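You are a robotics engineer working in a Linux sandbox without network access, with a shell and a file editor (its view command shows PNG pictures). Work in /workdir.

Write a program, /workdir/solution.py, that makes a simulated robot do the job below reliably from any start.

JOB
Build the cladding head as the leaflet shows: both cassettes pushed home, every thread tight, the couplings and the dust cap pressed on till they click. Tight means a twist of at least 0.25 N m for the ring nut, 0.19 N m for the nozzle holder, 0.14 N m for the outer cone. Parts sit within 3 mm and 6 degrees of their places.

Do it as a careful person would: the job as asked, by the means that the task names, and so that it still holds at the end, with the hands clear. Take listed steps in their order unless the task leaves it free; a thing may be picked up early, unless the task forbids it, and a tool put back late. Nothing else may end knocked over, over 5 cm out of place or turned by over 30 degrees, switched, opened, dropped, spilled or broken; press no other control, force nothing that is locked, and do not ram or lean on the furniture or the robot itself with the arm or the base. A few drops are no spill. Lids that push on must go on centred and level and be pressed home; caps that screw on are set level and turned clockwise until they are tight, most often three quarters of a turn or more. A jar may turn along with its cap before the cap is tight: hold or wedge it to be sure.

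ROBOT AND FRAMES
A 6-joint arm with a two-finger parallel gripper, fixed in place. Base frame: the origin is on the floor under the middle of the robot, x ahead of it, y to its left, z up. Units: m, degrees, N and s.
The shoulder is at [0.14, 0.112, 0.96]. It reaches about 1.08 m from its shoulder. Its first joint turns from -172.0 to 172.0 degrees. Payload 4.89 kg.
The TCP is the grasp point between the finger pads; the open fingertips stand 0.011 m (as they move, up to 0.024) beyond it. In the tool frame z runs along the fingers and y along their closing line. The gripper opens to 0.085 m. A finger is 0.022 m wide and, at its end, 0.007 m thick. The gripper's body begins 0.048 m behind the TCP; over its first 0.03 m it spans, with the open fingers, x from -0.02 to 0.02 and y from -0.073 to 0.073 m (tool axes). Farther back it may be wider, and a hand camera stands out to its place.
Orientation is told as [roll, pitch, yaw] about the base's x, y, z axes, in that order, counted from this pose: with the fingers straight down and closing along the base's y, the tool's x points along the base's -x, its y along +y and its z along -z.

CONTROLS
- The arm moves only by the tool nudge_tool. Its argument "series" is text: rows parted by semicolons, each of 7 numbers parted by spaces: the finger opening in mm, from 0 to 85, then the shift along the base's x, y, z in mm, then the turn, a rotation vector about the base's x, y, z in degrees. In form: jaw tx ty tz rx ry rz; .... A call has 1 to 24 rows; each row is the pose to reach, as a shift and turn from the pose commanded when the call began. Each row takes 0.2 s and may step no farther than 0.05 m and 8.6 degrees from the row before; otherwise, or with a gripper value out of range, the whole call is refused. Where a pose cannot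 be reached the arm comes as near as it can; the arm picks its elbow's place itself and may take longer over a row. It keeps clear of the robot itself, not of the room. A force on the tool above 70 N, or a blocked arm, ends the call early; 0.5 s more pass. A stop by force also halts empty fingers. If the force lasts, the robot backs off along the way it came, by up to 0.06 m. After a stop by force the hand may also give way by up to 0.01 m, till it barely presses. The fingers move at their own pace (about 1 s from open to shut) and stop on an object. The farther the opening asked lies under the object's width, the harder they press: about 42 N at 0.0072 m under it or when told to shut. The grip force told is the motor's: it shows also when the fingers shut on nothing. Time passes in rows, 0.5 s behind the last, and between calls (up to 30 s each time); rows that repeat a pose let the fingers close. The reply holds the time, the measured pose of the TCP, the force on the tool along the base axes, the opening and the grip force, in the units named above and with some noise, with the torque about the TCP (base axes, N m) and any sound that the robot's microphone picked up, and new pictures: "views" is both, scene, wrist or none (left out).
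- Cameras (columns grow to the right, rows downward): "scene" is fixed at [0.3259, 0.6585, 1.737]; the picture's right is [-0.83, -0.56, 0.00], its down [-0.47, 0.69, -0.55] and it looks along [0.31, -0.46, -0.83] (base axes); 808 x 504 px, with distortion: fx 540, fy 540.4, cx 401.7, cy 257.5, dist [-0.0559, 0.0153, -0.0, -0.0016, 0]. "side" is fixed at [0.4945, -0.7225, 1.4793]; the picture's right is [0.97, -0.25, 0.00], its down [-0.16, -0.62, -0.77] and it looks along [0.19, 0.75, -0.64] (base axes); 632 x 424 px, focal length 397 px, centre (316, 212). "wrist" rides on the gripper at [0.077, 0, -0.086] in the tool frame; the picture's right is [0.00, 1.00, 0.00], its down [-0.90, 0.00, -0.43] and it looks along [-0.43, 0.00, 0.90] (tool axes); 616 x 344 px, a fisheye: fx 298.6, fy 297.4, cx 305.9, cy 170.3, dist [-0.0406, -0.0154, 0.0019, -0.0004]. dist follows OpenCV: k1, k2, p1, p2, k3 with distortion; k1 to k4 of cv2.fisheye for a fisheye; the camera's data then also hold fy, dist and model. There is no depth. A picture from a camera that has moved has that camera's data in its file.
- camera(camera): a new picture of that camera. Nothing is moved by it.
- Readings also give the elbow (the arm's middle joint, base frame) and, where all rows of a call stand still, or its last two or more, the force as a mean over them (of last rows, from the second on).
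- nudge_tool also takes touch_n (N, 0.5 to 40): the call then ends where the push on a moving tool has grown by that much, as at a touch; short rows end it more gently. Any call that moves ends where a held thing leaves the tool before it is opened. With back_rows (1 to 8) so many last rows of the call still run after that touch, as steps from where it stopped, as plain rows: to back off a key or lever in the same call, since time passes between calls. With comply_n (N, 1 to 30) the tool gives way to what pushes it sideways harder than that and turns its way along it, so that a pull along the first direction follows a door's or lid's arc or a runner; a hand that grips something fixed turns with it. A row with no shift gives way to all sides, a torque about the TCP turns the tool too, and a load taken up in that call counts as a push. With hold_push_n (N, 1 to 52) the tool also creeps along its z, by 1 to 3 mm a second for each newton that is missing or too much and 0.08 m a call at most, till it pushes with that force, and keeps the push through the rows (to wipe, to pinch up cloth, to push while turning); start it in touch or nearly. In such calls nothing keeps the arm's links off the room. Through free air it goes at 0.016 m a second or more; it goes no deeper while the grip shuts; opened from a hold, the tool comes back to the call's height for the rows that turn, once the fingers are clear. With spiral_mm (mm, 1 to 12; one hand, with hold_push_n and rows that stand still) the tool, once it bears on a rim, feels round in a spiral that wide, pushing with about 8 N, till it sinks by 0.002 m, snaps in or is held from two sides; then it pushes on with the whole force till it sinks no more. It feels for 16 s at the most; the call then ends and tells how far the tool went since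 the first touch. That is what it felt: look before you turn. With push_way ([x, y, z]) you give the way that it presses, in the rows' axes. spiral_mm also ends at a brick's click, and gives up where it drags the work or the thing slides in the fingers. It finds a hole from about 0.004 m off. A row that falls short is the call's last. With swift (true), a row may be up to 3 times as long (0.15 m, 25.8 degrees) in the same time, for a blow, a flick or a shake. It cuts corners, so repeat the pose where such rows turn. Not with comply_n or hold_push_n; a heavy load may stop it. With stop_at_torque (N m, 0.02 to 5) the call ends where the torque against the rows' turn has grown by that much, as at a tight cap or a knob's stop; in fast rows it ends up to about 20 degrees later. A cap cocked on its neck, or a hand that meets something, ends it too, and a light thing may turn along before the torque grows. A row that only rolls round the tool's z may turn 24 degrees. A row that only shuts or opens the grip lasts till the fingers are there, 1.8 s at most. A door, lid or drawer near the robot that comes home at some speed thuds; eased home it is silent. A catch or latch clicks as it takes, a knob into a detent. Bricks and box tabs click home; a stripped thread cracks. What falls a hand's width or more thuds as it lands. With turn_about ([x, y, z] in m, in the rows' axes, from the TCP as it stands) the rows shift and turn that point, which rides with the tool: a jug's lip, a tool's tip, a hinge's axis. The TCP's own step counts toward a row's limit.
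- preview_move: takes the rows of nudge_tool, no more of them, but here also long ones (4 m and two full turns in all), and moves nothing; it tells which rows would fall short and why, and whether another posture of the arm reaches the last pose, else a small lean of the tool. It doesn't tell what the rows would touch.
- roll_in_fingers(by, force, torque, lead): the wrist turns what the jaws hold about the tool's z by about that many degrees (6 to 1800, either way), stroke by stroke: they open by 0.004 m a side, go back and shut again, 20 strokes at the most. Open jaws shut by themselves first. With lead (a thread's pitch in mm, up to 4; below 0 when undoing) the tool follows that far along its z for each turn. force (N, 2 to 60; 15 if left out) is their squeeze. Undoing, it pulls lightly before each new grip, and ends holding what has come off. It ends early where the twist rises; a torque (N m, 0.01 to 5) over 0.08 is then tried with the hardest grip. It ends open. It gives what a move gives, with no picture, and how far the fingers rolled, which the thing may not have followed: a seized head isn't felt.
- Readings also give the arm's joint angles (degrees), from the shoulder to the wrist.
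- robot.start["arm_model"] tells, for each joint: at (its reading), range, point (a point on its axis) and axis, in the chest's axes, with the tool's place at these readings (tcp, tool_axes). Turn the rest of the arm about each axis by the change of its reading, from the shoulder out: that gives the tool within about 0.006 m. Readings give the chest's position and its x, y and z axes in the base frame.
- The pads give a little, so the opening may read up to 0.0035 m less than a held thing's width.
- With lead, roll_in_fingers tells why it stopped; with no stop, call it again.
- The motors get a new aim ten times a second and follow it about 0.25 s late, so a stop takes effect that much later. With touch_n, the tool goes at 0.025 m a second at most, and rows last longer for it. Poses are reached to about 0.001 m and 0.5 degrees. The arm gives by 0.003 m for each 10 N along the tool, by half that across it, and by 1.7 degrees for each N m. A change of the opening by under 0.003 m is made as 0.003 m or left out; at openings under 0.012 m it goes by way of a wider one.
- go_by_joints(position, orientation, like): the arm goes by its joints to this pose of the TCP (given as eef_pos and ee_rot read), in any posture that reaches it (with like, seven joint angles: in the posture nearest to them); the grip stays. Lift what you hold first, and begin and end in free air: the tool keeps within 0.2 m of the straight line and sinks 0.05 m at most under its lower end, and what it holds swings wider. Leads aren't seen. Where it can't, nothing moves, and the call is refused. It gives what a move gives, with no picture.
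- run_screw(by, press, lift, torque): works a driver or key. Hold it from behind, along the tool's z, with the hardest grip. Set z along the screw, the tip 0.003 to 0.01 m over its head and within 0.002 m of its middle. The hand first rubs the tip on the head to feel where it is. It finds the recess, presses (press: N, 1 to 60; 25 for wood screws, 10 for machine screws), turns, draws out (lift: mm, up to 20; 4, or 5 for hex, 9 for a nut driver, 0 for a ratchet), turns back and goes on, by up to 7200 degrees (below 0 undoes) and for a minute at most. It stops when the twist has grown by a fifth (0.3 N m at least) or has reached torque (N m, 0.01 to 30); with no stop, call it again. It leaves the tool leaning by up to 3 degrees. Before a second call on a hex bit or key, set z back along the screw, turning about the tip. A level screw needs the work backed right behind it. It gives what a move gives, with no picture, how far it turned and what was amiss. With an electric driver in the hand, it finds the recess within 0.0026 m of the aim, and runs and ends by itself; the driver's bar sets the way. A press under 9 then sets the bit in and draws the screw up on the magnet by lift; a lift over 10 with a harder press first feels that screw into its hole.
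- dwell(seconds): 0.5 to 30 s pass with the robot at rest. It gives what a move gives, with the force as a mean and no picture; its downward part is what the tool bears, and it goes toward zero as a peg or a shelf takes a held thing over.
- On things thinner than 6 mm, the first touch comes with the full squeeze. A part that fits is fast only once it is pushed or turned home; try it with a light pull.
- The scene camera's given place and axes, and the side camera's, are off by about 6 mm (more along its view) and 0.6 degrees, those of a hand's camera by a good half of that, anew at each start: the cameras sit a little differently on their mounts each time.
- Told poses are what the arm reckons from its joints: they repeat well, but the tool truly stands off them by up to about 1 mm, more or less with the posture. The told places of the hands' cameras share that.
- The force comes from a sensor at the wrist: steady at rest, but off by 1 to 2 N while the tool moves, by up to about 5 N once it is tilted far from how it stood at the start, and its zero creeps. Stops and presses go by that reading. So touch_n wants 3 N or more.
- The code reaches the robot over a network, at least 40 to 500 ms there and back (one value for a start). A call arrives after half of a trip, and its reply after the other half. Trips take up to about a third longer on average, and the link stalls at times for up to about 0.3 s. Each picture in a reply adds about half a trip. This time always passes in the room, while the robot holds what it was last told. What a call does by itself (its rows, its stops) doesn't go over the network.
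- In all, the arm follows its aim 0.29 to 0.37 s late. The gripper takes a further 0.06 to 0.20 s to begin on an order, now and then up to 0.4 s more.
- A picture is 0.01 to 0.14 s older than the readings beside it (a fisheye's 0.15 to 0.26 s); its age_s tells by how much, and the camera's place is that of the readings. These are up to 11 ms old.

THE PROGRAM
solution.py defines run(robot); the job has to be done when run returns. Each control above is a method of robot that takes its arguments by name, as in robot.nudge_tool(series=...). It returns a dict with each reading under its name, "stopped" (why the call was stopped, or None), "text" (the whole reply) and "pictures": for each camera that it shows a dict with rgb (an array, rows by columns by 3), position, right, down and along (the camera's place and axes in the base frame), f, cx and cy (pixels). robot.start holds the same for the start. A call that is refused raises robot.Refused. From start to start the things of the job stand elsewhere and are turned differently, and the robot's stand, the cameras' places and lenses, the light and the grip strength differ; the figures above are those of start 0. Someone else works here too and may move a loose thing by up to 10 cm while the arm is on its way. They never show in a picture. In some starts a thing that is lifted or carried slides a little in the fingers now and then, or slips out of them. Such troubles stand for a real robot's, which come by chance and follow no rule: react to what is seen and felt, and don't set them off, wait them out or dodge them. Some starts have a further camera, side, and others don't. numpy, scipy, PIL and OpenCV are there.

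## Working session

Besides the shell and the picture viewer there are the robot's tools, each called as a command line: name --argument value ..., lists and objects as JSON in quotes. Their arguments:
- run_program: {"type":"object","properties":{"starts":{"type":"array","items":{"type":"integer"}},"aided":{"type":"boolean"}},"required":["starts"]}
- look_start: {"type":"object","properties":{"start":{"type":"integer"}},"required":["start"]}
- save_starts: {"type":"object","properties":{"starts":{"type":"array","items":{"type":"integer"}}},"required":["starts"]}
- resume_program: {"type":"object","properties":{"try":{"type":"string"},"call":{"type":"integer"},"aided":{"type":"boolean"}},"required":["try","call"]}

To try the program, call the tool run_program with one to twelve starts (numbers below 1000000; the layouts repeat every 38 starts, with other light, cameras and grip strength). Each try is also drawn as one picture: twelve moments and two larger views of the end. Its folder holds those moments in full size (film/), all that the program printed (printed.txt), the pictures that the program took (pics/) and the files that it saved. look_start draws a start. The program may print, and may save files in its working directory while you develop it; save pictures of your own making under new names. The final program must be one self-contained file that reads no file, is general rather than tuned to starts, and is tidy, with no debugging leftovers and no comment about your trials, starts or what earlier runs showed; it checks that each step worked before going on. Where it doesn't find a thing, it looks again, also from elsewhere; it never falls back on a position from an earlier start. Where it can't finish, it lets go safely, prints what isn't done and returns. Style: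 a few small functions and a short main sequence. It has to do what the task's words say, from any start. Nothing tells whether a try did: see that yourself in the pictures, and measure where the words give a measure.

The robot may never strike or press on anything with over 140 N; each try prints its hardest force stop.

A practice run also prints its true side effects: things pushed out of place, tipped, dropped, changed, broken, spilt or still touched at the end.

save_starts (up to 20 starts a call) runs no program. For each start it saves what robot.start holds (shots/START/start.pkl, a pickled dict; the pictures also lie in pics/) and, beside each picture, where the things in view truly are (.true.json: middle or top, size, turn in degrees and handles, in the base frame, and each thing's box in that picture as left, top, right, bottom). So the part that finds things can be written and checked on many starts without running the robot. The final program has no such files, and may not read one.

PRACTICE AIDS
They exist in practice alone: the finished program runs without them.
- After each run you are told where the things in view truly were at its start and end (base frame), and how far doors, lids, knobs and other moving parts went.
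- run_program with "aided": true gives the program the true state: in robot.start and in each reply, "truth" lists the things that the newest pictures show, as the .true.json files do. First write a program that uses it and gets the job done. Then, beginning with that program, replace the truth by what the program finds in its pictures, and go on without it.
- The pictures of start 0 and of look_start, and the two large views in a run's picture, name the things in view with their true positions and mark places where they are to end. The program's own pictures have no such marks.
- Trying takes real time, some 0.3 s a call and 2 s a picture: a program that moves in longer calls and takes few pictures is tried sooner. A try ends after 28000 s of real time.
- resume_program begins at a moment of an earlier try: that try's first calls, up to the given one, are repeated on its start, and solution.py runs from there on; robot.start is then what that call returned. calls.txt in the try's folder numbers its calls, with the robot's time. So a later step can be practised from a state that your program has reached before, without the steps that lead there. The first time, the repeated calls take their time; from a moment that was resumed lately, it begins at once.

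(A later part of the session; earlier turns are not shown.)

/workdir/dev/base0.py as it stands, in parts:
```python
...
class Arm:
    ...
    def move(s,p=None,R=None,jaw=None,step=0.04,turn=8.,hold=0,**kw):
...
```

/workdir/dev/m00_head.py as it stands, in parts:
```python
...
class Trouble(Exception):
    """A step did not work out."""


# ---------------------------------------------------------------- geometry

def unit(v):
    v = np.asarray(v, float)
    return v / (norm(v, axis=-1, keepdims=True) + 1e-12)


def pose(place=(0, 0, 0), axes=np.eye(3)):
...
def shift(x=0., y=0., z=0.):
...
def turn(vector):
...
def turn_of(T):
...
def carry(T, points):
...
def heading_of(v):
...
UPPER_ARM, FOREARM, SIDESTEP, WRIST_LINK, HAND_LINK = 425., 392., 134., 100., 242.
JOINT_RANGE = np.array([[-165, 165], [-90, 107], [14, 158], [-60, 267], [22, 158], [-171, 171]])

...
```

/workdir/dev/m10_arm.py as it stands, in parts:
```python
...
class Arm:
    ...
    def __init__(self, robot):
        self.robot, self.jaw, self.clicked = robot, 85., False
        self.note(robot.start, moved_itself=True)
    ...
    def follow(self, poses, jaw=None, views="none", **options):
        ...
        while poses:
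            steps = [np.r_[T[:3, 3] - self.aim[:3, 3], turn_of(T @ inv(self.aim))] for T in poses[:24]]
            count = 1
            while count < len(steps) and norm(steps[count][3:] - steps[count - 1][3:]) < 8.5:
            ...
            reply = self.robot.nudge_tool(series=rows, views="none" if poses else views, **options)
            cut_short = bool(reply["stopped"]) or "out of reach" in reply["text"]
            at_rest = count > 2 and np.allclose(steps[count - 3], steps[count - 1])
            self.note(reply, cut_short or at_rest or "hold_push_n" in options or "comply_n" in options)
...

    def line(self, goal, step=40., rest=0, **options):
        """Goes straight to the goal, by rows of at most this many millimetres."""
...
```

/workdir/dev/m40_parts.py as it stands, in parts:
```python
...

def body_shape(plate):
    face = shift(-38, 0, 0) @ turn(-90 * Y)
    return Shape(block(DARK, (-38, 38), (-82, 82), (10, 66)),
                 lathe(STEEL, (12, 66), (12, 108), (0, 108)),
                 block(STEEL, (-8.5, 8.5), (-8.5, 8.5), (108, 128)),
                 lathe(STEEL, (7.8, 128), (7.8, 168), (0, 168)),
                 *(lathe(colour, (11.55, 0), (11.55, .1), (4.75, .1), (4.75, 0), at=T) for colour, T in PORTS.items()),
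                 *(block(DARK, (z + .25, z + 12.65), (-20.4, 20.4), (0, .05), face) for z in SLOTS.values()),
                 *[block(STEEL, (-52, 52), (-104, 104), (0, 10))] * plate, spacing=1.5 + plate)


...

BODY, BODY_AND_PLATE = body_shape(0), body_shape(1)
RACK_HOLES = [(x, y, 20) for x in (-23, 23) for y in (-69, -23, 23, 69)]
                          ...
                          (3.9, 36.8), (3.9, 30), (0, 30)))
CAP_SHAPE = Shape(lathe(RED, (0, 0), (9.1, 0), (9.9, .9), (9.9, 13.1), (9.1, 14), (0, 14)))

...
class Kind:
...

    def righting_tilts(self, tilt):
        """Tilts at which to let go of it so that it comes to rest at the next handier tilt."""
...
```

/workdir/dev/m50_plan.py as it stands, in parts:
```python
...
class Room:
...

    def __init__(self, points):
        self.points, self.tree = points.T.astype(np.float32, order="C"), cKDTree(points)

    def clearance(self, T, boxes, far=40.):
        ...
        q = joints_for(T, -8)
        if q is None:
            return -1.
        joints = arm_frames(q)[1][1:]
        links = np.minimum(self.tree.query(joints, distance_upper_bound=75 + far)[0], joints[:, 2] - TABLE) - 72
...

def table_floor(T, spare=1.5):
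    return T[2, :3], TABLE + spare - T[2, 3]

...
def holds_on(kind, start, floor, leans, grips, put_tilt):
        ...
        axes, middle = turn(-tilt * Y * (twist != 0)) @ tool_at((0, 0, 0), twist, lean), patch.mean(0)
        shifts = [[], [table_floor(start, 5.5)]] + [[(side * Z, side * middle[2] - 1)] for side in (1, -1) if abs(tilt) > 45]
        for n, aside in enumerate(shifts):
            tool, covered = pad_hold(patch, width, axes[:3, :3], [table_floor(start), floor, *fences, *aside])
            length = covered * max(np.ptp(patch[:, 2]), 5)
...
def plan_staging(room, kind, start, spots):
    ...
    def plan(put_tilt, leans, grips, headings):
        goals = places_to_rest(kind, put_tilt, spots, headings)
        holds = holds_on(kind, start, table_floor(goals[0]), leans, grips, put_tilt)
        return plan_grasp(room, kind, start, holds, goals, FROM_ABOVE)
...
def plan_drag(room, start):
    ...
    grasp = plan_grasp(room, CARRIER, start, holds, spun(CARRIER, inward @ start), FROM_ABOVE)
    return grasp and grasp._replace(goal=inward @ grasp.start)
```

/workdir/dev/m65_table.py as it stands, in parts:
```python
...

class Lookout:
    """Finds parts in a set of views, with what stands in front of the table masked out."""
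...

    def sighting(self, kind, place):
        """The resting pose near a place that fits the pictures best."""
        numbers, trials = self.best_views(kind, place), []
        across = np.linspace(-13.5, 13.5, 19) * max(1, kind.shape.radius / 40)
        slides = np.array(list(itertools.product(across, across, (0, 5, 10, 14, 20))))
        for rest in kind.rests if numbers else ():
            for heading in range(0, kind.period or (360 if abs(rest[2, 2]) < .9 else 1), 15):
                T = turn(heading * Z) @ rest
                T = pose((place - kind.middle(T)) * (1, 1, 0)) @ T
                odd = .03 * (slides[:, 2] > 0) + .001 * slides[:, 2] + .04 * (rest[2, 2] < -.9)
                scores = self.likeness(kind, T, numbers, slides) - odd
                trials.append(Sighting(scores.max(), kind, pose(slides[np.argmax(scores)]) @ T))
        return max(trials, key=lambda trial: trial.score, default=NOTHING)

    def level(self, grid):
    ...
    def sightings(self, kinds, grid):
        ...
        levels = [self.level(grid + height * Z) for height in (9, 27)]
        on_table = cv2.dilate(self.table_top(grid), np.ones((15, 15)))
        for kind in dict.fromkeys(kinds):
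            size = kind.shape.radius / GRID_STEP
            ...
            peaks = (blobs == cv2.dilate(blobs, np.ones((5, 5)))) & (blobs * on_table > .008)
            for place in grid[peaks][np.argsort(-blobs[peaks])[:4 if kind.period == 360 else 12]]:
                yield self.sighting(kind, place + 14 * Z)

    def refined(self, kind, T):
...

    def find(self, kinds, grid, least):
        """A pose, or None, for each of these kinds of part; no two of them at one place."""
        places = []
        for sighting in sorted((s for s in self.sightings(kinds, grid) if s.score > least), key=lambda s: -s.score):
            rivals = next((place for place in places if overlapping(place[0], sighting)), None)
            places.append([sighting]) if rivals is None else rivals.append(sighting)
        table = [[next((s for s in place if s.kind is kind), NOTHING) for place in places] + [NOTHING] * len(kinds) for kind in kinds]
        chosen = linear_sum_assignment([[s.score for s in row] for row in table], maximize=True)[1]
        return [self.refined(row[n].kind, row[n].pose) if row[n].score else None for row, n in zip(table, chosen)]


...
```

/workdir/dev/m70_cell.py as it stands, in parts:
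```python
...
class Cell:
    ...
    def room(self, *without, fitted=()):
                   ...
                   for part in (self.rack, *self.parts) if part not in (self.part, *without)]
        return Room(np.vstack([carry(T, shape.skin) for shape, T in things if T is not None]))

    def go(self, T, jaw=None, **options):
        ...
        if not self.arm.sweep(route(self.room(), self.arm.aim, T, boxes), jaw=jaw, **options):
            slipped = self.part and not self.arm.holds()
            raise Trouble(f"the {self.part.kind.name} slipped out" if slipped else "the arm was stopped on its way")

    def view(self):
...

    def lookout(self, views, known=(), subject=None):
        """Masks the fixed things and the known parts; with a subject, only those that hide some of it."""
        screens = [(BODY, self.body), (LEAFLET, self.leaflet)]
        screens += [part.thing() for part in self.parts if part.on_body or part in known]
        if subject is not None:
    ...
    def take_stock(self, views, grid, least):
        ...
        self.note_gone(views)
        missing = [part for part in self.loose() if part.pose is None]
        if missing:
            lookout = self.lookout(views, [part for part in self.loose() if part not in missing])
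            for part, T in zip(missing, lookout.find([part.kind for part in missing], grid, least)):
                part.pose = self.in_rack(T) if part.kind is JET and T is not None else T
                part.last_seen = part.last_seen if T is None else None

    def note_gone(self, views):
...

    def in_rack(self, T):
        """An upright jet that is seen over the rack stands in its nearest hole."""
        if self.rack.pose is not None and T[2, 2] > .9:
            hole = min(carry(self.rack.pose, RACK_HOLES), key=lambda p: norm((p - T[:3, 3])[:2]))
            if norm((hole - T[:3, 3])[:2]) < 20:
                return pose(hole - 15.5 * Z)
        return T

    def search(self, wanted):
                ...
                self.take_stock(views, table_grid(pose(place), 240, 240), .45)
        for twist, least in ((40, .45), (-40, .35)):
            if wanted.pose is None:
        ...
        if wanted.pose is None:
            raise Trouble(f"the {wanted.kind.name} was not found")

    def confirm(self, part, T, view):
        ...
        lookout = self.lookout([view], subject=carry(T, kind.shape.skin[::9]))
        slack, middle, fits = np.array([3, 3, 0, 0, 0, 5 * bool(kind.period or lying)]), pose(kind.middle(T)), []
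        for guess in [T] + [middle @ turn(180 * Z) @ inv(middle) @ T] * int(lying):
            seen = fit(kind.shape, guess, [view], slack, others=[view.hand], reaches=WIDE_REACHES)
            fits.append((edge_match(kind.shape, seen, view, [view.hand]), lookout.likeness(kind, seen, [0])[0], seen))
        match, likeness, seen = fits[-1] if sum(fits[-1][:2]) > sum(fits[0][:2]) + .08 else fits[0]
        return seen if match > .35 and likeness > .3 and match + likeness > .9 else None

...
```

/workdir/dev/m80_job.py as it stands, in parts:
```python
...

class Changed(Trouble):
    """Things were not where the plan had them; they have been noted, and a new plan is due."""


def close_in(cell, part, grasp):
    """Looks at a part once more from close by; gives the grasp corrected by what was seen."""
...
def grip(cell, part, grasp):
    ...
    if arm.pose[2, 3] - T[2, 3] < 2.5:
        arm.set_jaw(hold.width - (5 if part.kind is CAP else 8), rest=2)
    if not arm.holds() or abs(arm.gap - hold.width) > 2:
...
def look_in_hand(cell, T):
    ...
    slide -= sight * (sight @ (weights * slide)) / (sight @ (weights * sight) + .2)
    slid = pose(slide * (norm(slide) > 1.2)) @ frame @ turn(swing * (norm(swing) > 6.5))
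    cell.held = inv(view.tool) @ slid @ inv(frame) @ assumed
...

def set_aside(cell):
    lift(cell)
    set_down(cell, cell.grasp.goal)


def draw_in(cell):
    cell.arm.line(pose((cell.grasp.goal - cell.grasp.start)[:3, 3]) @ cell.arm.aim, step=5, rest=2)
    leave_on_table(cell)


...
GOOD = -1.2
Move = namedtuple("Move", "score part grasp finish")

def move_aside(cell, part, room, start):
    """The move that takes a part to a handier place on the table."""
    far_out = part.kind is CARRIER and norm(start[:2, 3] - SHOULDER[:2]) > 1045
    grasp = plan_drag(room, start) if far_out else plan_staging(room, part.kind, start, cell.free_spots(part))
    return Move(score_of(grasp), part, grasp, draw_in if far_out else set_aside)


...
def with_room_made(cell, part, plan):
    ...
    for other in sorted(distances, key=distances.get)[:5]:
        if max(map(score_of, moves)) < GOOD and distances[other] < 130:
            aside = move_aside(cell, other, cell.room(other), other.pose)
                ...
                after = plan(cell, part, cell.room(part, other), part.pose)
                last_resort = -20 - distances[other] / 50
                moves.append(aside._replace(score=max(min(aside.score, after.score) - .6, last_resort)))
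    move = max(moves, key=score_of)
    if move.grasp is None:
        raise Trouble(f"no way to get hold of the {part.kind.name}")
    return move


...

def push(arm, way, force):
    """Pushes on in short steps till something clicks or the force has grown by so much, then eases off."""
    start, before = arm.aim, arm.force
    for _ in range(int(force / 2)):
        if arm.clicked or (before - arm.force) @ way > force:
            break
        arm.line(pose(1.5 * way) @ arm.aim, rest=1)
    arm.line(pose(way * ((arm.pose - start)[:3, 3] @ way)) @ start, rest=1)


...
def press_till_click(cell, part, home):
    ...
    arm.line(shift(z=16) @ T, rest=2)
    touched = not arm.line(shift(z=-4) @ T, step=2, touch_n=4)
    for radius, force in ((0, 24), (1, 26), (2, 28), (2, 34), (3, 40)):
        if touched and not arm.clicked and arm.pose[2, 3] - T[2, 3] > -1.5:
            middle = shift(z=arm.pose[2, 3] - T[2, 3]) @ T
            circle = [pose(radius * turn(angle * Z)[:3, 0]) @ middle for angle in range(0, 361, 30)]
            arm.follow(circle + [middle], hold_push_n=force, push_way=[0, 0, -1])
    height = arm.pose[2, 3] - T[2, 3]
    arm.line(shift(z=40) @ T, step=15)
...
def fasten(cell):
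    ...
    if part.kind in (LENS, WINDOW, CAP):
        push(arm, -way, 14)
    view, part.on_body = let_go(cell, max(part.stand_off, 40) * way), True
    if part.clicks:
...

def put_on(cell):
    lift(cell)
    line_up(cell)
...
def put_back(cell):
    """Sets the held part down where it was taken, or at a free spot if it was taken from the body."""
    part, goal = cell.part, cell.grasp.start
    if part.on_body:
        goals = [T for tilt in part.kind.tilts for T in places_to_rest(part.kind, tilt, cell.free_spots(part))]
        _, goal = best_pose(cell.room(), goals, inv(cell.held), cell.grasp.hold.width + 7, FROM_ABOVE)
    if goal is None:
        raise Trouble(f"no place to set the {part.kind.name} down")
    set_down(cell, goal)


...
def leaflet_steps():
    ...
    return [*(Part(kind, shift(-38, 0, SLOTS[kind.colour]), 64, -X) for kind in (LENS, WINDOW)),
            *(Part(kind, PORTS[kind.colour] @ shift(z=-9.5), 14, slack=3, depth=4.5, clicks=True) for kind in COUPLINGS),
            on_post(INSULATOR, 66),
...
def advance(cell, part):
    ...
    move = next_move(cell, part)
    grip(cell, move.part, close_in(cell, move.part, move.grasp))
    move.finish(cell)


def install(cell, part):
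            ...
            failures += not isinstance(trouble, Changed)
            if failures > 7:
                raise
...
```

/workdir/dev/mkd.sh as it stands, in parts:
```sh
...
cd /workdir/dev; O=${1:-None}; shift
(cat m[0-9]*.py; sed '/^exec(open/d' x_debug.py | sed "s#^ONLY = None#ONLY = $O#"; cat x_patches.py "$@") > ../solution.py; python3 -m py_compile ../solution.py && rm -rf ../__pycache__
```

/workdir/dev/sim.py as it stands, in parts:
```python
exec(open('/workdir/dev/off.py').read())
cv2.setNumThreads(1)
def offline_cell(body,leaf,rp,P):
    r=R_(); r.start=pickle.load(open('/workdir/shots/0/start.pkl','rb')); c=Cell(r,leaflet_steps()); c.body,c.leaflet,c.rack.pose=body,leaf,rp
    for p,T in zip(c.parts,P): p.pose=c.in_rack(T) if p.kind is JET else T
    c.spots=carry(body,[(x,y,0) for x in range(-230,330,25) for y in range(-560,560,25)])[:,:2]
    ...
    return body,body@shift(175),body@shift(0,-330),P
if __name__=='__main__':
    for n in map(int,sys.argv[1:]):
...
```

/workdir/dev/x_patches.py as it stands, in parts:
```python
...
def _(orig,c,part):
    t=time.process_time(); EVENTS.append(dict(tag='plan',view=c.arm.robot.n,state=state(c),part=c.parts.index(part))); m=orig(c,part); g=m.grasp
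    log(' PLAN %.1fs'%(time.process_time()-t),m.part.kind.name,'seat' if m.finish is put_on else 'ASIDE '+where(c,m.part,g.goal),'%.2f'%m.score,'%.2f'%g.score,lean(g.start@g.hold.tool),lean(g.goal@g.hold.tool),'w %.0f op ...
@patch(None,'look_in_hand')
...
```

```bash
cd /workdir/dev; cp -r /workdir/dev /tmp/dev_0420; python3 - <<'E'
def sub(f,*pairs):
    p='/workdir/dev/'+f; s=open(p).read()
    for a,b in zip(pairs[::2],pairs[1::2]):
        assert s.count(a)==1,(f,a,s.count(a)); s=s.replace(a,b)
    open(p,'w').write(s)
open('/workdir/dev/ed.py','w').write('''def sub(f,*pairs):
    p='/workdir/dev/'+f; s=open(p).read()
    for a,b in zip(pairs[::2],pairs[1::2]):
        assert s.count(a)==1,(f,a,s.count(a)); s=s.replace(a,b)
    open(p,'w').write(s)
''')
sub('m00_head.py',"[[-165, 165], [-90, 107], [14, 158], [-60, 267], [22, 158], [-171, 171]]","[[-100, 165], [-90, 107], [14, 158], [-60, 255], [22, 146], [-171, 171]]")
sub('m10_arm.py',"self.robot, self.jaw, self.clicked = robot, 85., False","self.robot, self.jaw, self.clicked, self.barred = robot, 85., False, []",
'''            steps = [np.r_[T[:3, 3] - self.aim[:3, 3], turn_of(T @ inv(self.aim))] for T in poses[:24]]
''','''            goal = poses[-1]
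            steps = [np.r_[T[:3, 3] - self.aim[:3, 3], turn_of(T @ inv(self.aim))] for T in poses[:24]]
''',
'''            cut_short = bool(reply["stopped"]) or "out of reach" in reply["text"]
''','''            if "out of reach" in reply["text"]:
                self.bar(goal)
            cut_short = bool(reply["stopped"]) or "out of reach" in reply["text"]
''',
'''    def line(self, goal''','''    def bar(self, T):
        """Notes a pose that the arm did not get to, so that later plans avoid its posture."""
        self.barred += [q for q in [joints_for(T, -8)] if q is not None]

    def line(self, goal''')
sub('m40_parts.py','''def body_shape(plate):
    face = shift(-38, 0, 0) @ turn(-90 * Y)
    return Shape(block(DARK, (-38, 38), (-82, 82), (10, 66)),
                 lathe(STEEL, (12, 66), (12, 108), (0, 108)),
                 block(STEEL, (-8.5, 8.5), (-8.5, 8.5), (108, 128)),
                 lathe(STEEL, (7.8, 128), (7.8, 168), (0, 168)),
                 *(lathe(colour, (11.55, 0), (11.55, .1), (4.75, .1), (4.75, 0), at=T) for colour, T in PORTS.items()),
                 *(block(DARK, (z + .25, z + 12.65), (-20.4, 20.4), (0, .05), face) for z in SLOTS.values()),
                 *[block(STEEL, (-52, 52), (-104, 104), (0, 10))] * plate, spacing=1.5 + plate)
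''','''def body_shapes():
    """The body's post and ports alone, then with its housing, then also with its foot plate."""
    face = shift(-38, 0, 0) @ turn(-90 * Y)
    post = [lathe(STEEL, (12, 66), (12, 108), (0, 108)),
            block(STEEL, (-8.5, 8.5), (-8.5, 8.5), (108, 128)),
            lathe(STEEL, (7.8, 128), (7.8, 168), (0, 168)),
            *(lathe(colour, (11.55, 0), (11.55, .1), (4.75, .1), (4.75, 0), at=T) for colour, T in PORTS.items())]
    housing = [block(DARK, (-38, 38), (-82, 82), (10, 66)),
               *(block(DARK, (z + .25, z + 12.65), (-20.4, 20.4), (0, .05), face) for z in SLOTS.values())]
    plate = block(STEEL, (-52, 52), (-104, 104), (0, 10))
    return Shape(*post), Shape(*housing, *post), Shape(*housing, *post, plate, spacing=2.5)
''',"BODY, BODY_AND_PLATE = body_shape(0), body_shape(1)","POST_AND_PORTS, BODY, BODY_AND_PLATE = body_shapes()",
"lathe(RED, (0, 0), (9.1, 0), (9.9, .9), (9.9, 13.1), (9.1, 14), (0, 14))","lathe(RED, (0, 0), (9.8, 0), (9.8, 13.8), (0, 13.8))",
'''    def righting_tilts(self''','''    def lookalikes(self, T):
        """Other resting poses that can be mistaken for T: turned end for end, or stood up."""
        middle, lying = self.middle(T), abs(T[2, 2]) < .9
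        others = [turn(180 * Z) @ T, np.eye(4)] if lying else [T @ turn(180 * X)] * (180 in self.tilts)
        others = [pose(middle - self.middle(other)) @ other for other in others]
        return [shift(z=self.lift(T) - self.lift(other)) @ other for other in others]

    def righting_tilts(self''')
sub('m50_plan.py','''    def __init__(self, points):
        self.points, self.tree = points.T.astype(np.float32, order="C"), cKDTree(points)
''','''    def __init__(self, points, barred):
        self.points, self.tree, self.barred = points.T.astype(np.float32, order="C"), cKDTree(points), barred
''','''        if q is None:
            return -1.
''','''        if q is None or any(abs(q - other).max() < 10 for other in self.barred):
            return -1.
''',"    links =" if 0 else "def table_floor(T, spare=1.5):\n    return T[2, :3], TABLE + spare - T[2, 3]",
'''def ground_floor(kind, T, spare=1.5):
    """The floor, in a part's own frame, just above what it rests on."""
    return T[2, :3], TABLE + max(0, kind.lift(T)) + spare - T[2, 3]''',
"[table_floor(start, 5.5)]]","[ground_floor(kind, start, 5.5)]]","[table_floor(start), floor,","[ground_floor(kind, start), floor,","table_floor(goals[0])","ground_floor(kind, goals[0])")
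sub('m65_table.py','''    def sighting(self, kind, place):
        """The resting pose near a place that fits the pictures best."""
        numbers, trials = self.best_views(kind, place), []
        across = np.linspace(-13.5, 13.5, 19) * max(1, kind.shape.radius / 40)
        slides = np.array(list(itertools.product(across, across, (0, 5, 10, 14, 20))))
        for rest in kind.rests if numbers else ():
            for heading in range(0, kind.period or (360 if abs(rest[2, 2]) < .9 else 1), 15):
                T = turn(heading * Z) @ rest
                T = pose((place - kind.middle(T)) * (1, 1, 0)) @ T
                odd = .03 * (slides[:, 2] > 0) + .001 * slides[:, 2] + .04 * (rest[2, 2] < -.9)
                scores = self.likeness(kind, T, numbers, slides) - odd
                trials.append(Sighting(scores.max(), kind, pose(slides[np.argmax(scores)]) @ T))
        return max(trials, key=lambda trial: trial.score, default=NOTHING)
''','''    def sighting(self, kind, rest, spot):
        """The pose of a part that rests in this way near a spot and best fits the colours in the pictures."""
        numbers, trials = self.best_views(kind, spot + 14 * Z), [NOTHING]
        across = np.linspace(-13.5, 13.5, 19) * max(1, kind.shape.radius / 40)
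        slides = np.array(list(itertools.product(across, across, (0, 5, 10, 14, 20))))
        for heading in range(0, kind.period or (360 if abs(rest[2, 2]) < .9 else 1), 15) if numbers else ():
            T = turn(heading * Z) @ rest
            T = pose(spot - (*kind.middle(T)[:2], TABLE)) @ T
            scores = self.likeness(kind, T, numbers, slides) - .03 * (slides[:, 2] > 0) - .001 * slides[:, 2]
            trials.append(Sighting(scores.max(), kind, pose(slides[np.argmax(scores)]) @ T))
        return max(trials, key=score_of)
''','''        on_table = cv2.dilate(self.table_top(grid), np.ones((15, 15)))
''','''        on_table = cv2.dilate(self.table_top(grid), np.ones((15, 15))) if grid[0, 0, 2] == TABLE else 1
''','''            for place in grid[peaks][np.argsort(-blobs[peaks])[:4 if kind.period == 360 else 12]]:
                yield self.sighting(kind, place + 14 * Z)
''','''            for spot in grid[peaks][np.argsort(-blobs[peaks])[:4 if kind.period == 360 else 12]]:
                yield from (self.sighting(kind, rest, spot) for rest in kind.rests)
''',
'''    def find(self, kinds, grid, least):
        """A pose, or None, for each of these kinds of part; no two of them at one place."""
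        places = []
        for sighting in sorted((s for s in self.sightings(kinds, grid) if s.score > least), key=lambda s: -s.score):
            rivals = next((place for place in places if overlapping(place[0], sighting)), None)
            places.append([sighting]) if rivals is None else rivals.append(sighting)
        table = [[next((s for s in place if s.kind is kind), NOTHING) for place in places] + [NOTHING] * len(kinds) for kind in kinds]
        chosen = linear_sum_assignment([[s.score for s in row] for row in table], maximize=True)[1]
        return [self.refined(row[n].kind, row[n].pose) if row[n].score else None for row, n in zip(table, chosen)]
''','''    def best_pose(self, sightings):
        """The pose, of several that one part may have at a place, whose edges and colours fit best."""
        def merit(T):
            edges = np.mean([edge_match(kind.shape, T, self.views[n]) for n in numbers])
            return edges + self.likeness(kind, T, numbers)[0] - .05 * (T[2, 2] < -.9)

        score, kind, first = sightings[0]
        numbers = self.best_views(kind, kind.middle(first)) or [0]
        return max((self.refined(kind, s.pose) for s in sightings[:4] if s.score > score - .15), key=merit)

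    def find(self, kinds, grid, least):
        """A pose, or None, for each of these kinds of part; no two of them at one place."""
        places = []
        for sighting in sorted((s for s in self.sightings(kinds, grid) if s.score > least), key=lambda s: -s.score):
            rivals = next((place for place in places if overlapping(place[0], sighting)), None)
            places.append([sighting]) if rivals is None else rivals.append(sighting)
        table = [[[s for s in place if s.kind is kind] for place in places + [[]] * len(kinds)] for kind in kinds]
        chosen = linear_sum_assignment([[(cell or [NOTHING])[0].score for cell in row] for row in table], True)[1]
        return [self.best_pose(row[n]) if row[n] else None for row, n in zip(table, chosen)]
''')
sub('m70_cell.py',"for shape, T in things if T is not None]))","for shape, T in things if T is not None]), self.arm.barred)",
'''            slipped = self.part and not self.arm.holds()
            raise Trouble(f"the {self.part.kind.name} slipped out" if slipped else "the arm was stopped on its way")
''','''            if self.part and not self.arm.holds():
                raise Trouble(f"the {self.part.kind.name} slipped out")
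            self.arm.bar(T)
            raise Trouble("the arm was stopped on its way")
''',
'''    def lookout(self, views, known=(), subject=None):
        """Masks the fixed things and the known parts; with a subject, only those that hide some of it."""
        screens = [(BODY, self.body), (LEAFLET, self.leaflet)]
''','''    def lookout(self, views, known=(), subject=None, body=BODY):
        """Masks the fixed things and the known parts; with a subject, only those that hide some of it."""
        screens = [(body, self.body), (LEAFLET, self.leaflet)]
''',
'''        missing = [part for part in self.loose() if part.pose is None]
        if missing:
            lookout = self.lookout(views, [part for part in self.loose() if part not in missing])
            for part, T in zip(missing, lookout.find([part.kind for part in missing], grid, least)):
                part.pose = self.in_rack(T) if part.kind is JET and T is not None else T
                part.last_seen = part.last_seen if T is None else None
''','''        for body, level in ((BODY, grid), (POST_AND_PORTS, table_grid(self.body, 50, 95) + 66 * Z)):
            missing = [part for part in self.loose() if part.pose is None]
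            if missing:
                lookout = self.lookout(views, [part for part in self.loose() if part not in missing], body=body)
                for part, T in zip(missing, lookout.find([part.kind for part in missing], level, least)):
                    if T is not None:
                        part.pose, part.last_seen = self.supported(part.kind, T), None
''',
'''    def in_rack(self, T):
        """An upright jet that is seen over the rack stands in its nearest hole."""
        if self.rack.pose is not None and T[2, 2] > .9:
            hole = min(carry(self.rack.pose, RACK_HOLES), key=lambda p: norm((p - T[:3, 3])[:2]))
            if norm((hole - T[:3, 3])[:2]) < 20:
                return pose(hole - 15.5 * Z)
        return T
''','''    def supported(self, kind, T):
        """Corrects a pose for what bears the part: a hole of the rack, or a ledge that it lies or leans on."""
        middle, ledges = kind.middle(T), [(self.body, (50.5, 102.5), 10), (self.body, (37, 81), 66)]
        if self.rack.pose is not None:
            ledges.append((self.rack.pose, (44.5, 90.5), 20))
            hole = min(carry(self.rack.pose, RACK_HOLES), key=lambda p: norm(p - middle))
            if kind is JET and T[2, 2] > .9 and norm((hole - middle)[:2]) < 20:
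                return pose(hole - 15.5 * Z)
        ledges = [ledge for ledge in ledges if TABLE + ledge[2] < middle[2] + 15]
        flat = onto_ledges(kind, kind.settled(T), ledges)
        if kind.lift(flat) < 1 or kind.middle(flat)[2] < middle[2] - 3:
            return T
        tips = [(onto_ledges(kind, pose(middle) @ turn(angle * turn(heading * Z)[:3, 0]) @ pose(-middle) @ flat, ledges),
                 angle) for angle in range(0, 31, 2) for heading in heading_of(T[:3, 2]) + np.arange(0, 360, 15)]
        return min(tips, key=lambda tip: kind.middle(tip[0])[2] + .06 * tip[1])[0]
''',
'''        for twist, least in ((40, .45), (-40, .35)):''','''        for twist, least in ((40, .45), (-40, .35), (0, .3)):''',
'''            raise Trouble(f"the {wanted.kind.name} was not found")''','''            raise DeadEnd(f"the {wanted.kind.name} was not found")''',
"        slack, middle, fits = np.array([3, 3, 0, 0, 0, 5 * bool(kind.period or lying)]), pose(kind.middle(T)), []\n        for guess in [T] + [middle @ turn(180 * Z) @ inv(middle) @ T] * int(lying):\n",
"        slack, fits = np.array([3, 3, 0, 0, 0, 5 * bool(kind.period or lying)]), []\n        for guess in [T, *kind.lookalikes(T)]:\n",
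'''            fits.append((edge_match(kind.shape, seen, view, [view.hand]), lookout.likeness(kind, seen, [0])[0], seen))
        match, likeness, seen = fits[-1] if sum(fits[-1][:2]) > sum(fits[0][:2]) + .08 else fits[0]
''','''            match, likeness = edge_match(kind.shape, seen, view, [view.hand]), lookout.likeness(kind, seen, [0])[0]
            fits.append((match + likeness + .08 * (guess is T), match, likeness, seen))
        _, match, likeness, seen = max(fits, key=lambda entry: entry[0])
''')
sub('m00_head.py','''    """A step did not work out."""
''','''    """A step did not work out."""


class Changed(Trouble):
    """Things were not where the plan had them; they have been noted, and a new plan is due."""


class DeadEnd(Trouble):
    """Trying again would not help."""
''')
sub('m65_table.py','''class Lookout:''','''def onto_ledges(kind, T, ledges):
    """A part's pose lifted or let down onto the table and the ledges: (pose, half sizes, height)."""
    points = carry(T, kind.shape.skin)
    ground = [height * (abs(carry(inv(place), points)[:, :2]) < sizes).all(1) for place, sizes, height in ledges]
    return shift(z=(TABLE + np.max(ground, axis=0, initial=0) - points[:, 2]).max()) @ T


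class Lookout:''')
sub('m80_job.py','''class Changed(Trouble):
    """Things were not where the plan had them; they have been noted, and a new plan is due."""


''','',"arm.set_jaw(hold.width - (5 if part.kind is CAP else 8), rest=2)","arm.set_jaw(hold.width - 5 if part.kind is CAP else 0, rest=2)",
"(norm(slide) > 1.2)","(norm(slide) > 1.5)","slack=3, depth=4.5, clicks=True","slack=1.5, depth=4.5, clicks=True",
'''def push(arm, way, force):
    """Pushes on in short steps till something clicks or the force has grown by so much, then eases off."""
    start, before = arm.aim, arm.force
    for _ in range(int(force / 2)):
        if arm.clicked or (before - arm.force) @ way > force:
            break
        arm.line(pose(1.5 * way) @ arm.aim, rest=1)
    arm.line(pose(way * ((arm.pose - start)[:3, 3] @ way)) @ start, rest=1)
''','''def push(arm, way, force, zero):
    """Pushes on in short steps till something clicks or the force has grown by so much from its zero."""
    for _ in range(int(force / 2)):
        if not arm.clicked and (zero - arm.force) @ way < force:
            arm.line(pose(1.5 * way) @ arm.aim, rest=1)


def push_home(arm, way):
    """Pushes the held part against its stop and eases off again."""
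    start = arm.aim
    push(arm, way, 14, arm.force)
    arm.line(pose(way * ((arm.pose - start)[:3, 3] @ way)) @ start, rest=1)
''',"        push(arm, -way, 14)\n","        push_home(arm, -way)\n",
'''    touched = not arm.line(shift(z=-4) @ T, step=2, touch_n=4)
    for radius, force in ((0, 24), (1, 26), (2, 28), (2, 34), (3, 40)):
        if touched and not arm.clicked and arm.pose[2, 3] - T[2, 3] > -1.5:
            middle = shift(z=arm.pose[2, 3] - T[2, 3]) @ T
            circle = [pose(radius * turn(angle * Z)[:3, 0]) @ middle for angle in range(0, 361, 30)]
            arm.follow(circle + [middle], hold_push_n=force, push_way=[0, 0, -1])
''','''    zero, touched = arm.force, not arm.line(shift(z=-4) @ T, step=2, touch_n=4)
    for radius, force in ((1, 24), (2, 26), (3, 30), (3, 35), (4, 40)):
        if touched and arm.pose[2, 3] - T[2, 3] > -1.5:
            push(arm, -Z, force, zero)
            if not arm.clicked:
                arm.follow([pose(radius * turn(angle * Z)[:3, 0]) @ arm.aim for angle in range(0, 361, 30)] + [arm.aim])
''',
'''            if failures > 7:''','''            if failures > 7 or isinstance(trouble, DeadEnd):''',
'''    if move.grasp is None:
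        raise Trouble(f"no way to get hold of the {part.kind.name}")
    return move
''','''    if move.grasp is None:
        raise DeadEnd(f"no way to get hold of the {part.kind.name}")
    return move
''',"and distances[other] < 130:","and distances[other] < 130:")
E
sed -i 's/c.in_rack(T) if p.kind is JET else T/c.supported(p.kind,T)/' sim.py
cat > /tmp/a.py <<'E'
exec(open('/workdir/dev/sim.py').read())
for name in sys.argv[1:]:
    r=Run(name); e=[e for e in r.events if e['tag']=='stock'][0]; c=r.cell(e['state']); t=time.time()
    views=[r.view(n,True) for n in e['views']]; c.take_stock(views,table_grid(c.body,340,660),.4); print(name,'%.0fs'%(time.time()-t))
    print(' | '.join('%s %s'%(p.kind.name.split()[0][:5],'None' if p.pose is None else '%.0f %.0f %.1f t%.0f h%.0f'%(*p.kind.middle(p.pose),angle_between(p.pose[:3,2],Z),heading_of(p.pose[:3,2 if abs(p.pose[2,2])<.9 else 0]))) for p in c.parts))
    print('  ',' | '.join(simulate(c)))
E
cd ..; export OMP_NUM_THREADS=1; python3 /tmp/a.py 021_start6 & python3 /tmp/a.py 021_start18 021_start30; wait
```

```text
Traceback (most recent call last):
  File "/tmp/a.py", line 1, in <module>
    exec(open('/workdir/dev/sim.py').read())
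    ~~~~^^^^^^^^^^^^^^^^^^^^^^^^^^^^^^^^^^^^
  File "<string>", line 36, in <module>
ValueError: invalid literal for int() with base 10: '021_start6'
Traceback (most recent call last):
  File "/tmp/a.py", line 1, in <module>
    exec(open('/workdir/dev/sim.py').read())
    ~~~~^^^^^^^^^^^^^^^^^^^^^^^^^^^^^^^^^^^^
  File "<string>", line 36, in <module>
ValueError: invalid literal for int() with base 10: '021_start18'
```

```bash
cd /workdir; sed -i "s/^if __name__=='__main__':/if sys.argv[0].endswith('sim.py'):/" dev/sim.py; cp /tmp/a.py dev/resurvey.py; export OMP_NUM_THREADS=1; python3 /tmp/a.py 021_start6 & python3 /tmp/a.py 021_start18 021_start30; wait
```

```text
021_start6 20s
lens 818 440 747.5 t0 h147 | windo 603 396 747.5 t0 h39 | red 708 238 747.9 t90 h132 | blue 722 148 747.9 t90 h-91 | green 555 155 747.9 t90 h108 | insul 625 231 745.0 t0 h0 | cooli 891 255 751.0 t0 h0 | space 558 712 745.0 t0 h-1 | jet 694 619 754.9 t0 h-2 | gas 875 351 745.0 t0 h-0 | ring 592 575 747.0 t0 h-0 | nozzl 547 95 754.0 t0 h-0 | inner 675 -4 758.2 t0 h-0 | outer 843 134 751.6 t110 h-76 | powde 921 116 763.7 t0 h0 | powde 538 -115 763.8 t0 h0 | powde 578 27 763.8 t0 h0 | powde 998 -98 763.8 t0 h0 | dust 913 51 746.9 t0 h-0
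   STAGE lens 0.2 20d/20d | STAGE red -1.6 14u/0u | STAGE outer -0.7 50d/60u
021_start18 20s
lens 647 403 747.5 t0 h48 | windo 888 278 747.5 t0 h95 | red 681 -21 747.9 t90 h-133 | blue 654 297 747.9 t90 h154 | green 634 117 747.9 t90 h136 | insul 583 648 745.0 t0 h-0 | cooli 844 449 751.0 t0 h-0 | space 730 504 745.0 t0 h-0 | jet 899 661 754.9 t0 h56 | gas 809 531 745.0 t0 h0 | ring 771 432 747.0 t0 h-0 | nozzl 717 578 754.0 t0 h-0 | inner 703 -86 758.2 t0 h-0 | outer 596 289 751.6 t110 h77 | powde 647 -55 763.7 t0 h0 | powde 944 -35 763.7 t0 h-0 | powde 869 -111 763.7 t0 h0 | powde 900 -179 763.7 t0 h0 | dust 930 96 746.9 t0 h0
   STAGE blue 1.2 0u/0u | STAGE outer 0.2 45d/53u | STAGE carrie 0.5 35d/35d
021_start30 18s
lens 652 621 747.5 t0 h13 | windo 618 -9 747.5 t0 h145 | red 814 -354 747.9 t90 h-104 | blue 946 -87 747.9 t90 h179 | green 750 22 747.9 t90 h157 | insul 626 534 745.0 t0 h0 | cooli 668 94 751.0 t0 h-1 | space 688 392 745.0 t0 h-0 | jet 881 491 754.9 t0 h50 | gas 784 359 745.0 t0 h-0 | ring 517 297 747.0 t0 h0 | nozzl 592 -130 754.0 t0 h0 | inner 882 -205 758.2 t0 h0 | outer 929 -199 751.6 t110 h167 | powde 855 -200 747.1 t90 h-128 | powde 669 184 763.8 t0 h-0 | powde 739 -37 763.8 t0 h0 | powde 612 -264 763.8 t0 h-0 | dust 599 -211 746.9 t0 h-0
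   STAGE coolin 1.2 0d/0u | STAGE blue -0.4 25d/25d | STAGE green 0.4 15u/15u | STAGE outer 0.4 45d/53u | jet -1.0 20d/56u
```

```bash
cd /workdir; python3 - <<'E'
exec(open('/workdir/dev/ed.py').read())
sub('m70_cell.py',"[(self.body, (50.5, 102.5), 10), (self.body, (37, 81), 66)]","[(self.body, (52, 104), 10), (self.body, (38, 82), 66)]","(44.5, 90.5), 20","(45, 91), 20")
sub('m80_job.py','''    """Sets the held part down where it was taken, or at a free spot if it was taken from the body."""
    part, goal = cell.part, cell.grasp.start
    if part.on_body:
        goals = [T for tilt in part.kind.tilts for T in places_to_rest(part.kind, tilt, cell.free_spots(part))]
        _, goal = best_pose(cell.room(), goals, inv(cell.held), cell.grasp.hold.width + 7, FROM_ABOVE)
    if goal is None:
        raise Trouble(f"no place to set the {part.kind.name} down")
    set_down(cell, goal)
''','''    """Sets the held part down at a free spot, or else where it was taken."""
    part, room, opening = cell.part, cell.room(), cell.grasp.hold.width + 7
    for tilt in part.kind.tilts:
        goals = places_to_rest(part.kind, tilt, cell.free_spots(part))
        _, goal = best_pose(room, goals, inv(cell.held), opening, FROM_ABOVE)
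        if goal is not None:
            return set_down(cell, goal)
    set_down(cell, cell.grasp.start)
''')
E
cat > /tmp/b.py <<'E'
exec(open('/workdir/dev/sim.py').read())
r=Run('021_start6'); c=r.cell(2); p=c.parts[2]; k=p.kind
e=[e for e in r.events if e['tag']=='confirm'][0]; v=r.view(e['view'],True)
def w(T): return 'None' if T is None else '%s t%.0f h%.0f m%.2f'%(k.middle(T),angle_between(T[:3,2],Z),heading_of(T[:3,2]),edge_match(k.shape,T,v,[v.hand]))
for T in (p.pose,c.supported(k,p.pose)):
    print(w(T),'->',w(c.confirm(p,T,v)))
    for q in c.parts[:2]: q.fitted=q.on_body=True; q.pose=c.home(q)
    p.pose=T; m=next_move(c,p); print(m.part.kind.name,m.finish.__name__,m.score,lean(m.grasp.start@m.grasp.hold.tool),m.grasp.hold.width)
E
OMP_NUM_THREADS=1 python3 /tmp/b.py
```

```text
[708.96 238.72 747.92] t90 h132 m0.34 -> [710.03 237.48 747.92] t90 h136 m0.47
insulator ring set_aside -21.15836999637537 0u 52
[707.26 237.85 748.82] t95 h131 m0.21 -> [709.68 238.97 748.82] t95 h140 m0.51
insulator ring set_aside -21.123840846316607 0u 52
```

```bash
cd /workdir; python3 - <<'E'
exec(open('/workdir/dev/ed.py').read())
sub('m50_plan.py','''    return grasp and grasp._replace(goal=inward @ grasp.start)
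''','''    return grasp and grasp._replace(goal=inward @ grasp.start)


def plan_scoot(room, kind, start):
    """A place for shut fingertips on top of a part, to slide it out of a corner; best along its axis."""
    def freedom(way):
        clear = sum(min(room.tree.query(skin[::4] + far * way)[0].min(), 20) for far in (8, 35))
        return clear + 15 * abs(way @ start[:3, 2]) + 3 * way @ unit(SHOULDER - top)

    skin = carry(start, kind.shape.skin)
    top, grasps = np.r_[kind.middle(start)[:2], skin[:, 2].max()], []
    slide = 35 * max((turn(heading * Z)[:3, 0] for heading in range(0, 360, 10)), key=freedom)
    for heading, lean, flip in itertools.product(ALL_ROUND, (0, 15, 30, 45), (0, 180)):
        tool = inv(start) @ tool_at(top, heading, lean) @ shift(-9 * (lean > 0), 0, -fingertip(0)) @ turn(flip * Z)
        score, _ = best_pose(room, [start], tool, 0, np.r_[FROM_ABOVE, slide + FROM_ABOVE])
        if score is not None:
            grasps.append(Grasp(score - 2.5 - lean / 60, Hold(0, tool, 0, None), start, pose(slide) @ start, 0))
    return max(grasps, key=score_of, default=None)
''')
sub('m80_job.py','''def set_aside(cell):
    lift(cell)
    set_down(cell, cell.grasp.goal)


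def draw_in(cell):
    cell.arm.line(pose((cell.grasp.goal - cell.grasp.start)[:3, 3]) @ cell.arm.aim, step=5, rest=2)
    leave_on_table(cell)
''','''def set_aside(cell, part, grasp):
    grip(cell, part, grasp)
    lift(cell)
    set_down(cell, grasp.goal)


def draw_in(cell, part, grasp):
    grip(cell, part, grasp)
    cell.arm.line(pose((grasp.goal - grasp.start)[:3, 3]) @ cell.arm.aim, step=5, rest=2)
    leave_on_table(cell)


def scoot(cell, part, grasp):
    """Slides a part over the table under the shut fingertips."""
    arm, T, slide = cell.arm, grasp.start @ grasp.hold.tool, (grasp.goal - grasp.start)[:3, 3]
    cell.go(shift(z=25) @ T, jaw=0, rest=2)
    if not arm.line(shift(z=-7) @ T, step=2, touch_n=4):
        arm.line(pose(slide) @ arm.aim, step=2.5, hold_push_n=7, push_way=[0, 0, -1])
    arm.line(shift(z=HOVER) @ arm.aim, step=12)
    part.moves += 1
    part.lose(part.kind.middle(grasp.goal))
''','"score part grasp finish"','"score part grasp act"',
'''    far_out = part.kind is CARRIER and norm(start[:2, 3] - SHOULDER[:2]) > 1045
    grasp = plan_drag(room, start) if far_out else plan_staging(room, part.kind, start, cell.free_spots(part))
    return Move(score_of(grasp), part, grasp, draw_in if far_out else set_aside)
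''','''    if part.kind is CARRIER and norm(start[:2, 3] - SHOULDER[:2]) > 1045:
        choices = [(plan_drag(room, start), draw_in)]
    else:
        choices = [(plan_staging(room, part.kind, start, cell.free_spots(part)), set_aside)]
    if score_of(choices[0][0]) < 2 * GOOD:
        choices.append((plan_scoot(room, part.kind, start), scoot))
    return max((Move(score_of(grasp), part, grasp, act) for grasp, act in choices), key=score_of)
''',"last_resort = -20 - distances[other] / 50","last_resort = -20 - distances[other] / 50 if distances[other] < 70 else -np.inf",
'''    if move.grasp is None:
        raise DeadEnd''','''    if move.score == -np.inf:
        raise DeadEnd''',
'''def put_on(cell):
    lift(cell)''','''def put_on(cell, part, grasp):
    grip(cell, part, grasp)
    lift(cell)''','''    grip(cell, move.part, close_in(cell, move.part, move.grasp))
    move.finish(cell)
''','''    move.act(cell, move.part, close_in(cell, move.part, move.grasp))
''')
sub('x_patches.py',"'seat' if m.finish is put_on else 'ASIDE '","'seat' if m.act is put_on else m.act.__name__.upper()+' '")
E
sed -i 's/m.finish/m.act/' /tmp/b.py; echo "    print(m.grasp.goal[:3,3]-m.grasp.start[:3,3])" >> /tmp/b.py;  OMP_NUM_THREADS=1 python3 /tmp/b.py; dev/mkd.sh None
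```

```text
[708.96 238.72 747.92] t90 h132 m0.34 -> [710.03 237.48 747.92] t90 h136 m0.47
red coupling scoot -3.0011997562108834 0d 0
[-30.31  17.5    0.  ]
[707.26 237.85 748.82] t95 h131 m0.21 -> [709.68 238.97 748.82] t95 h140 m0.51
red coupling scoot -3.0011896886211695 0d 0
[-30.31  17.5    0.  ]
```

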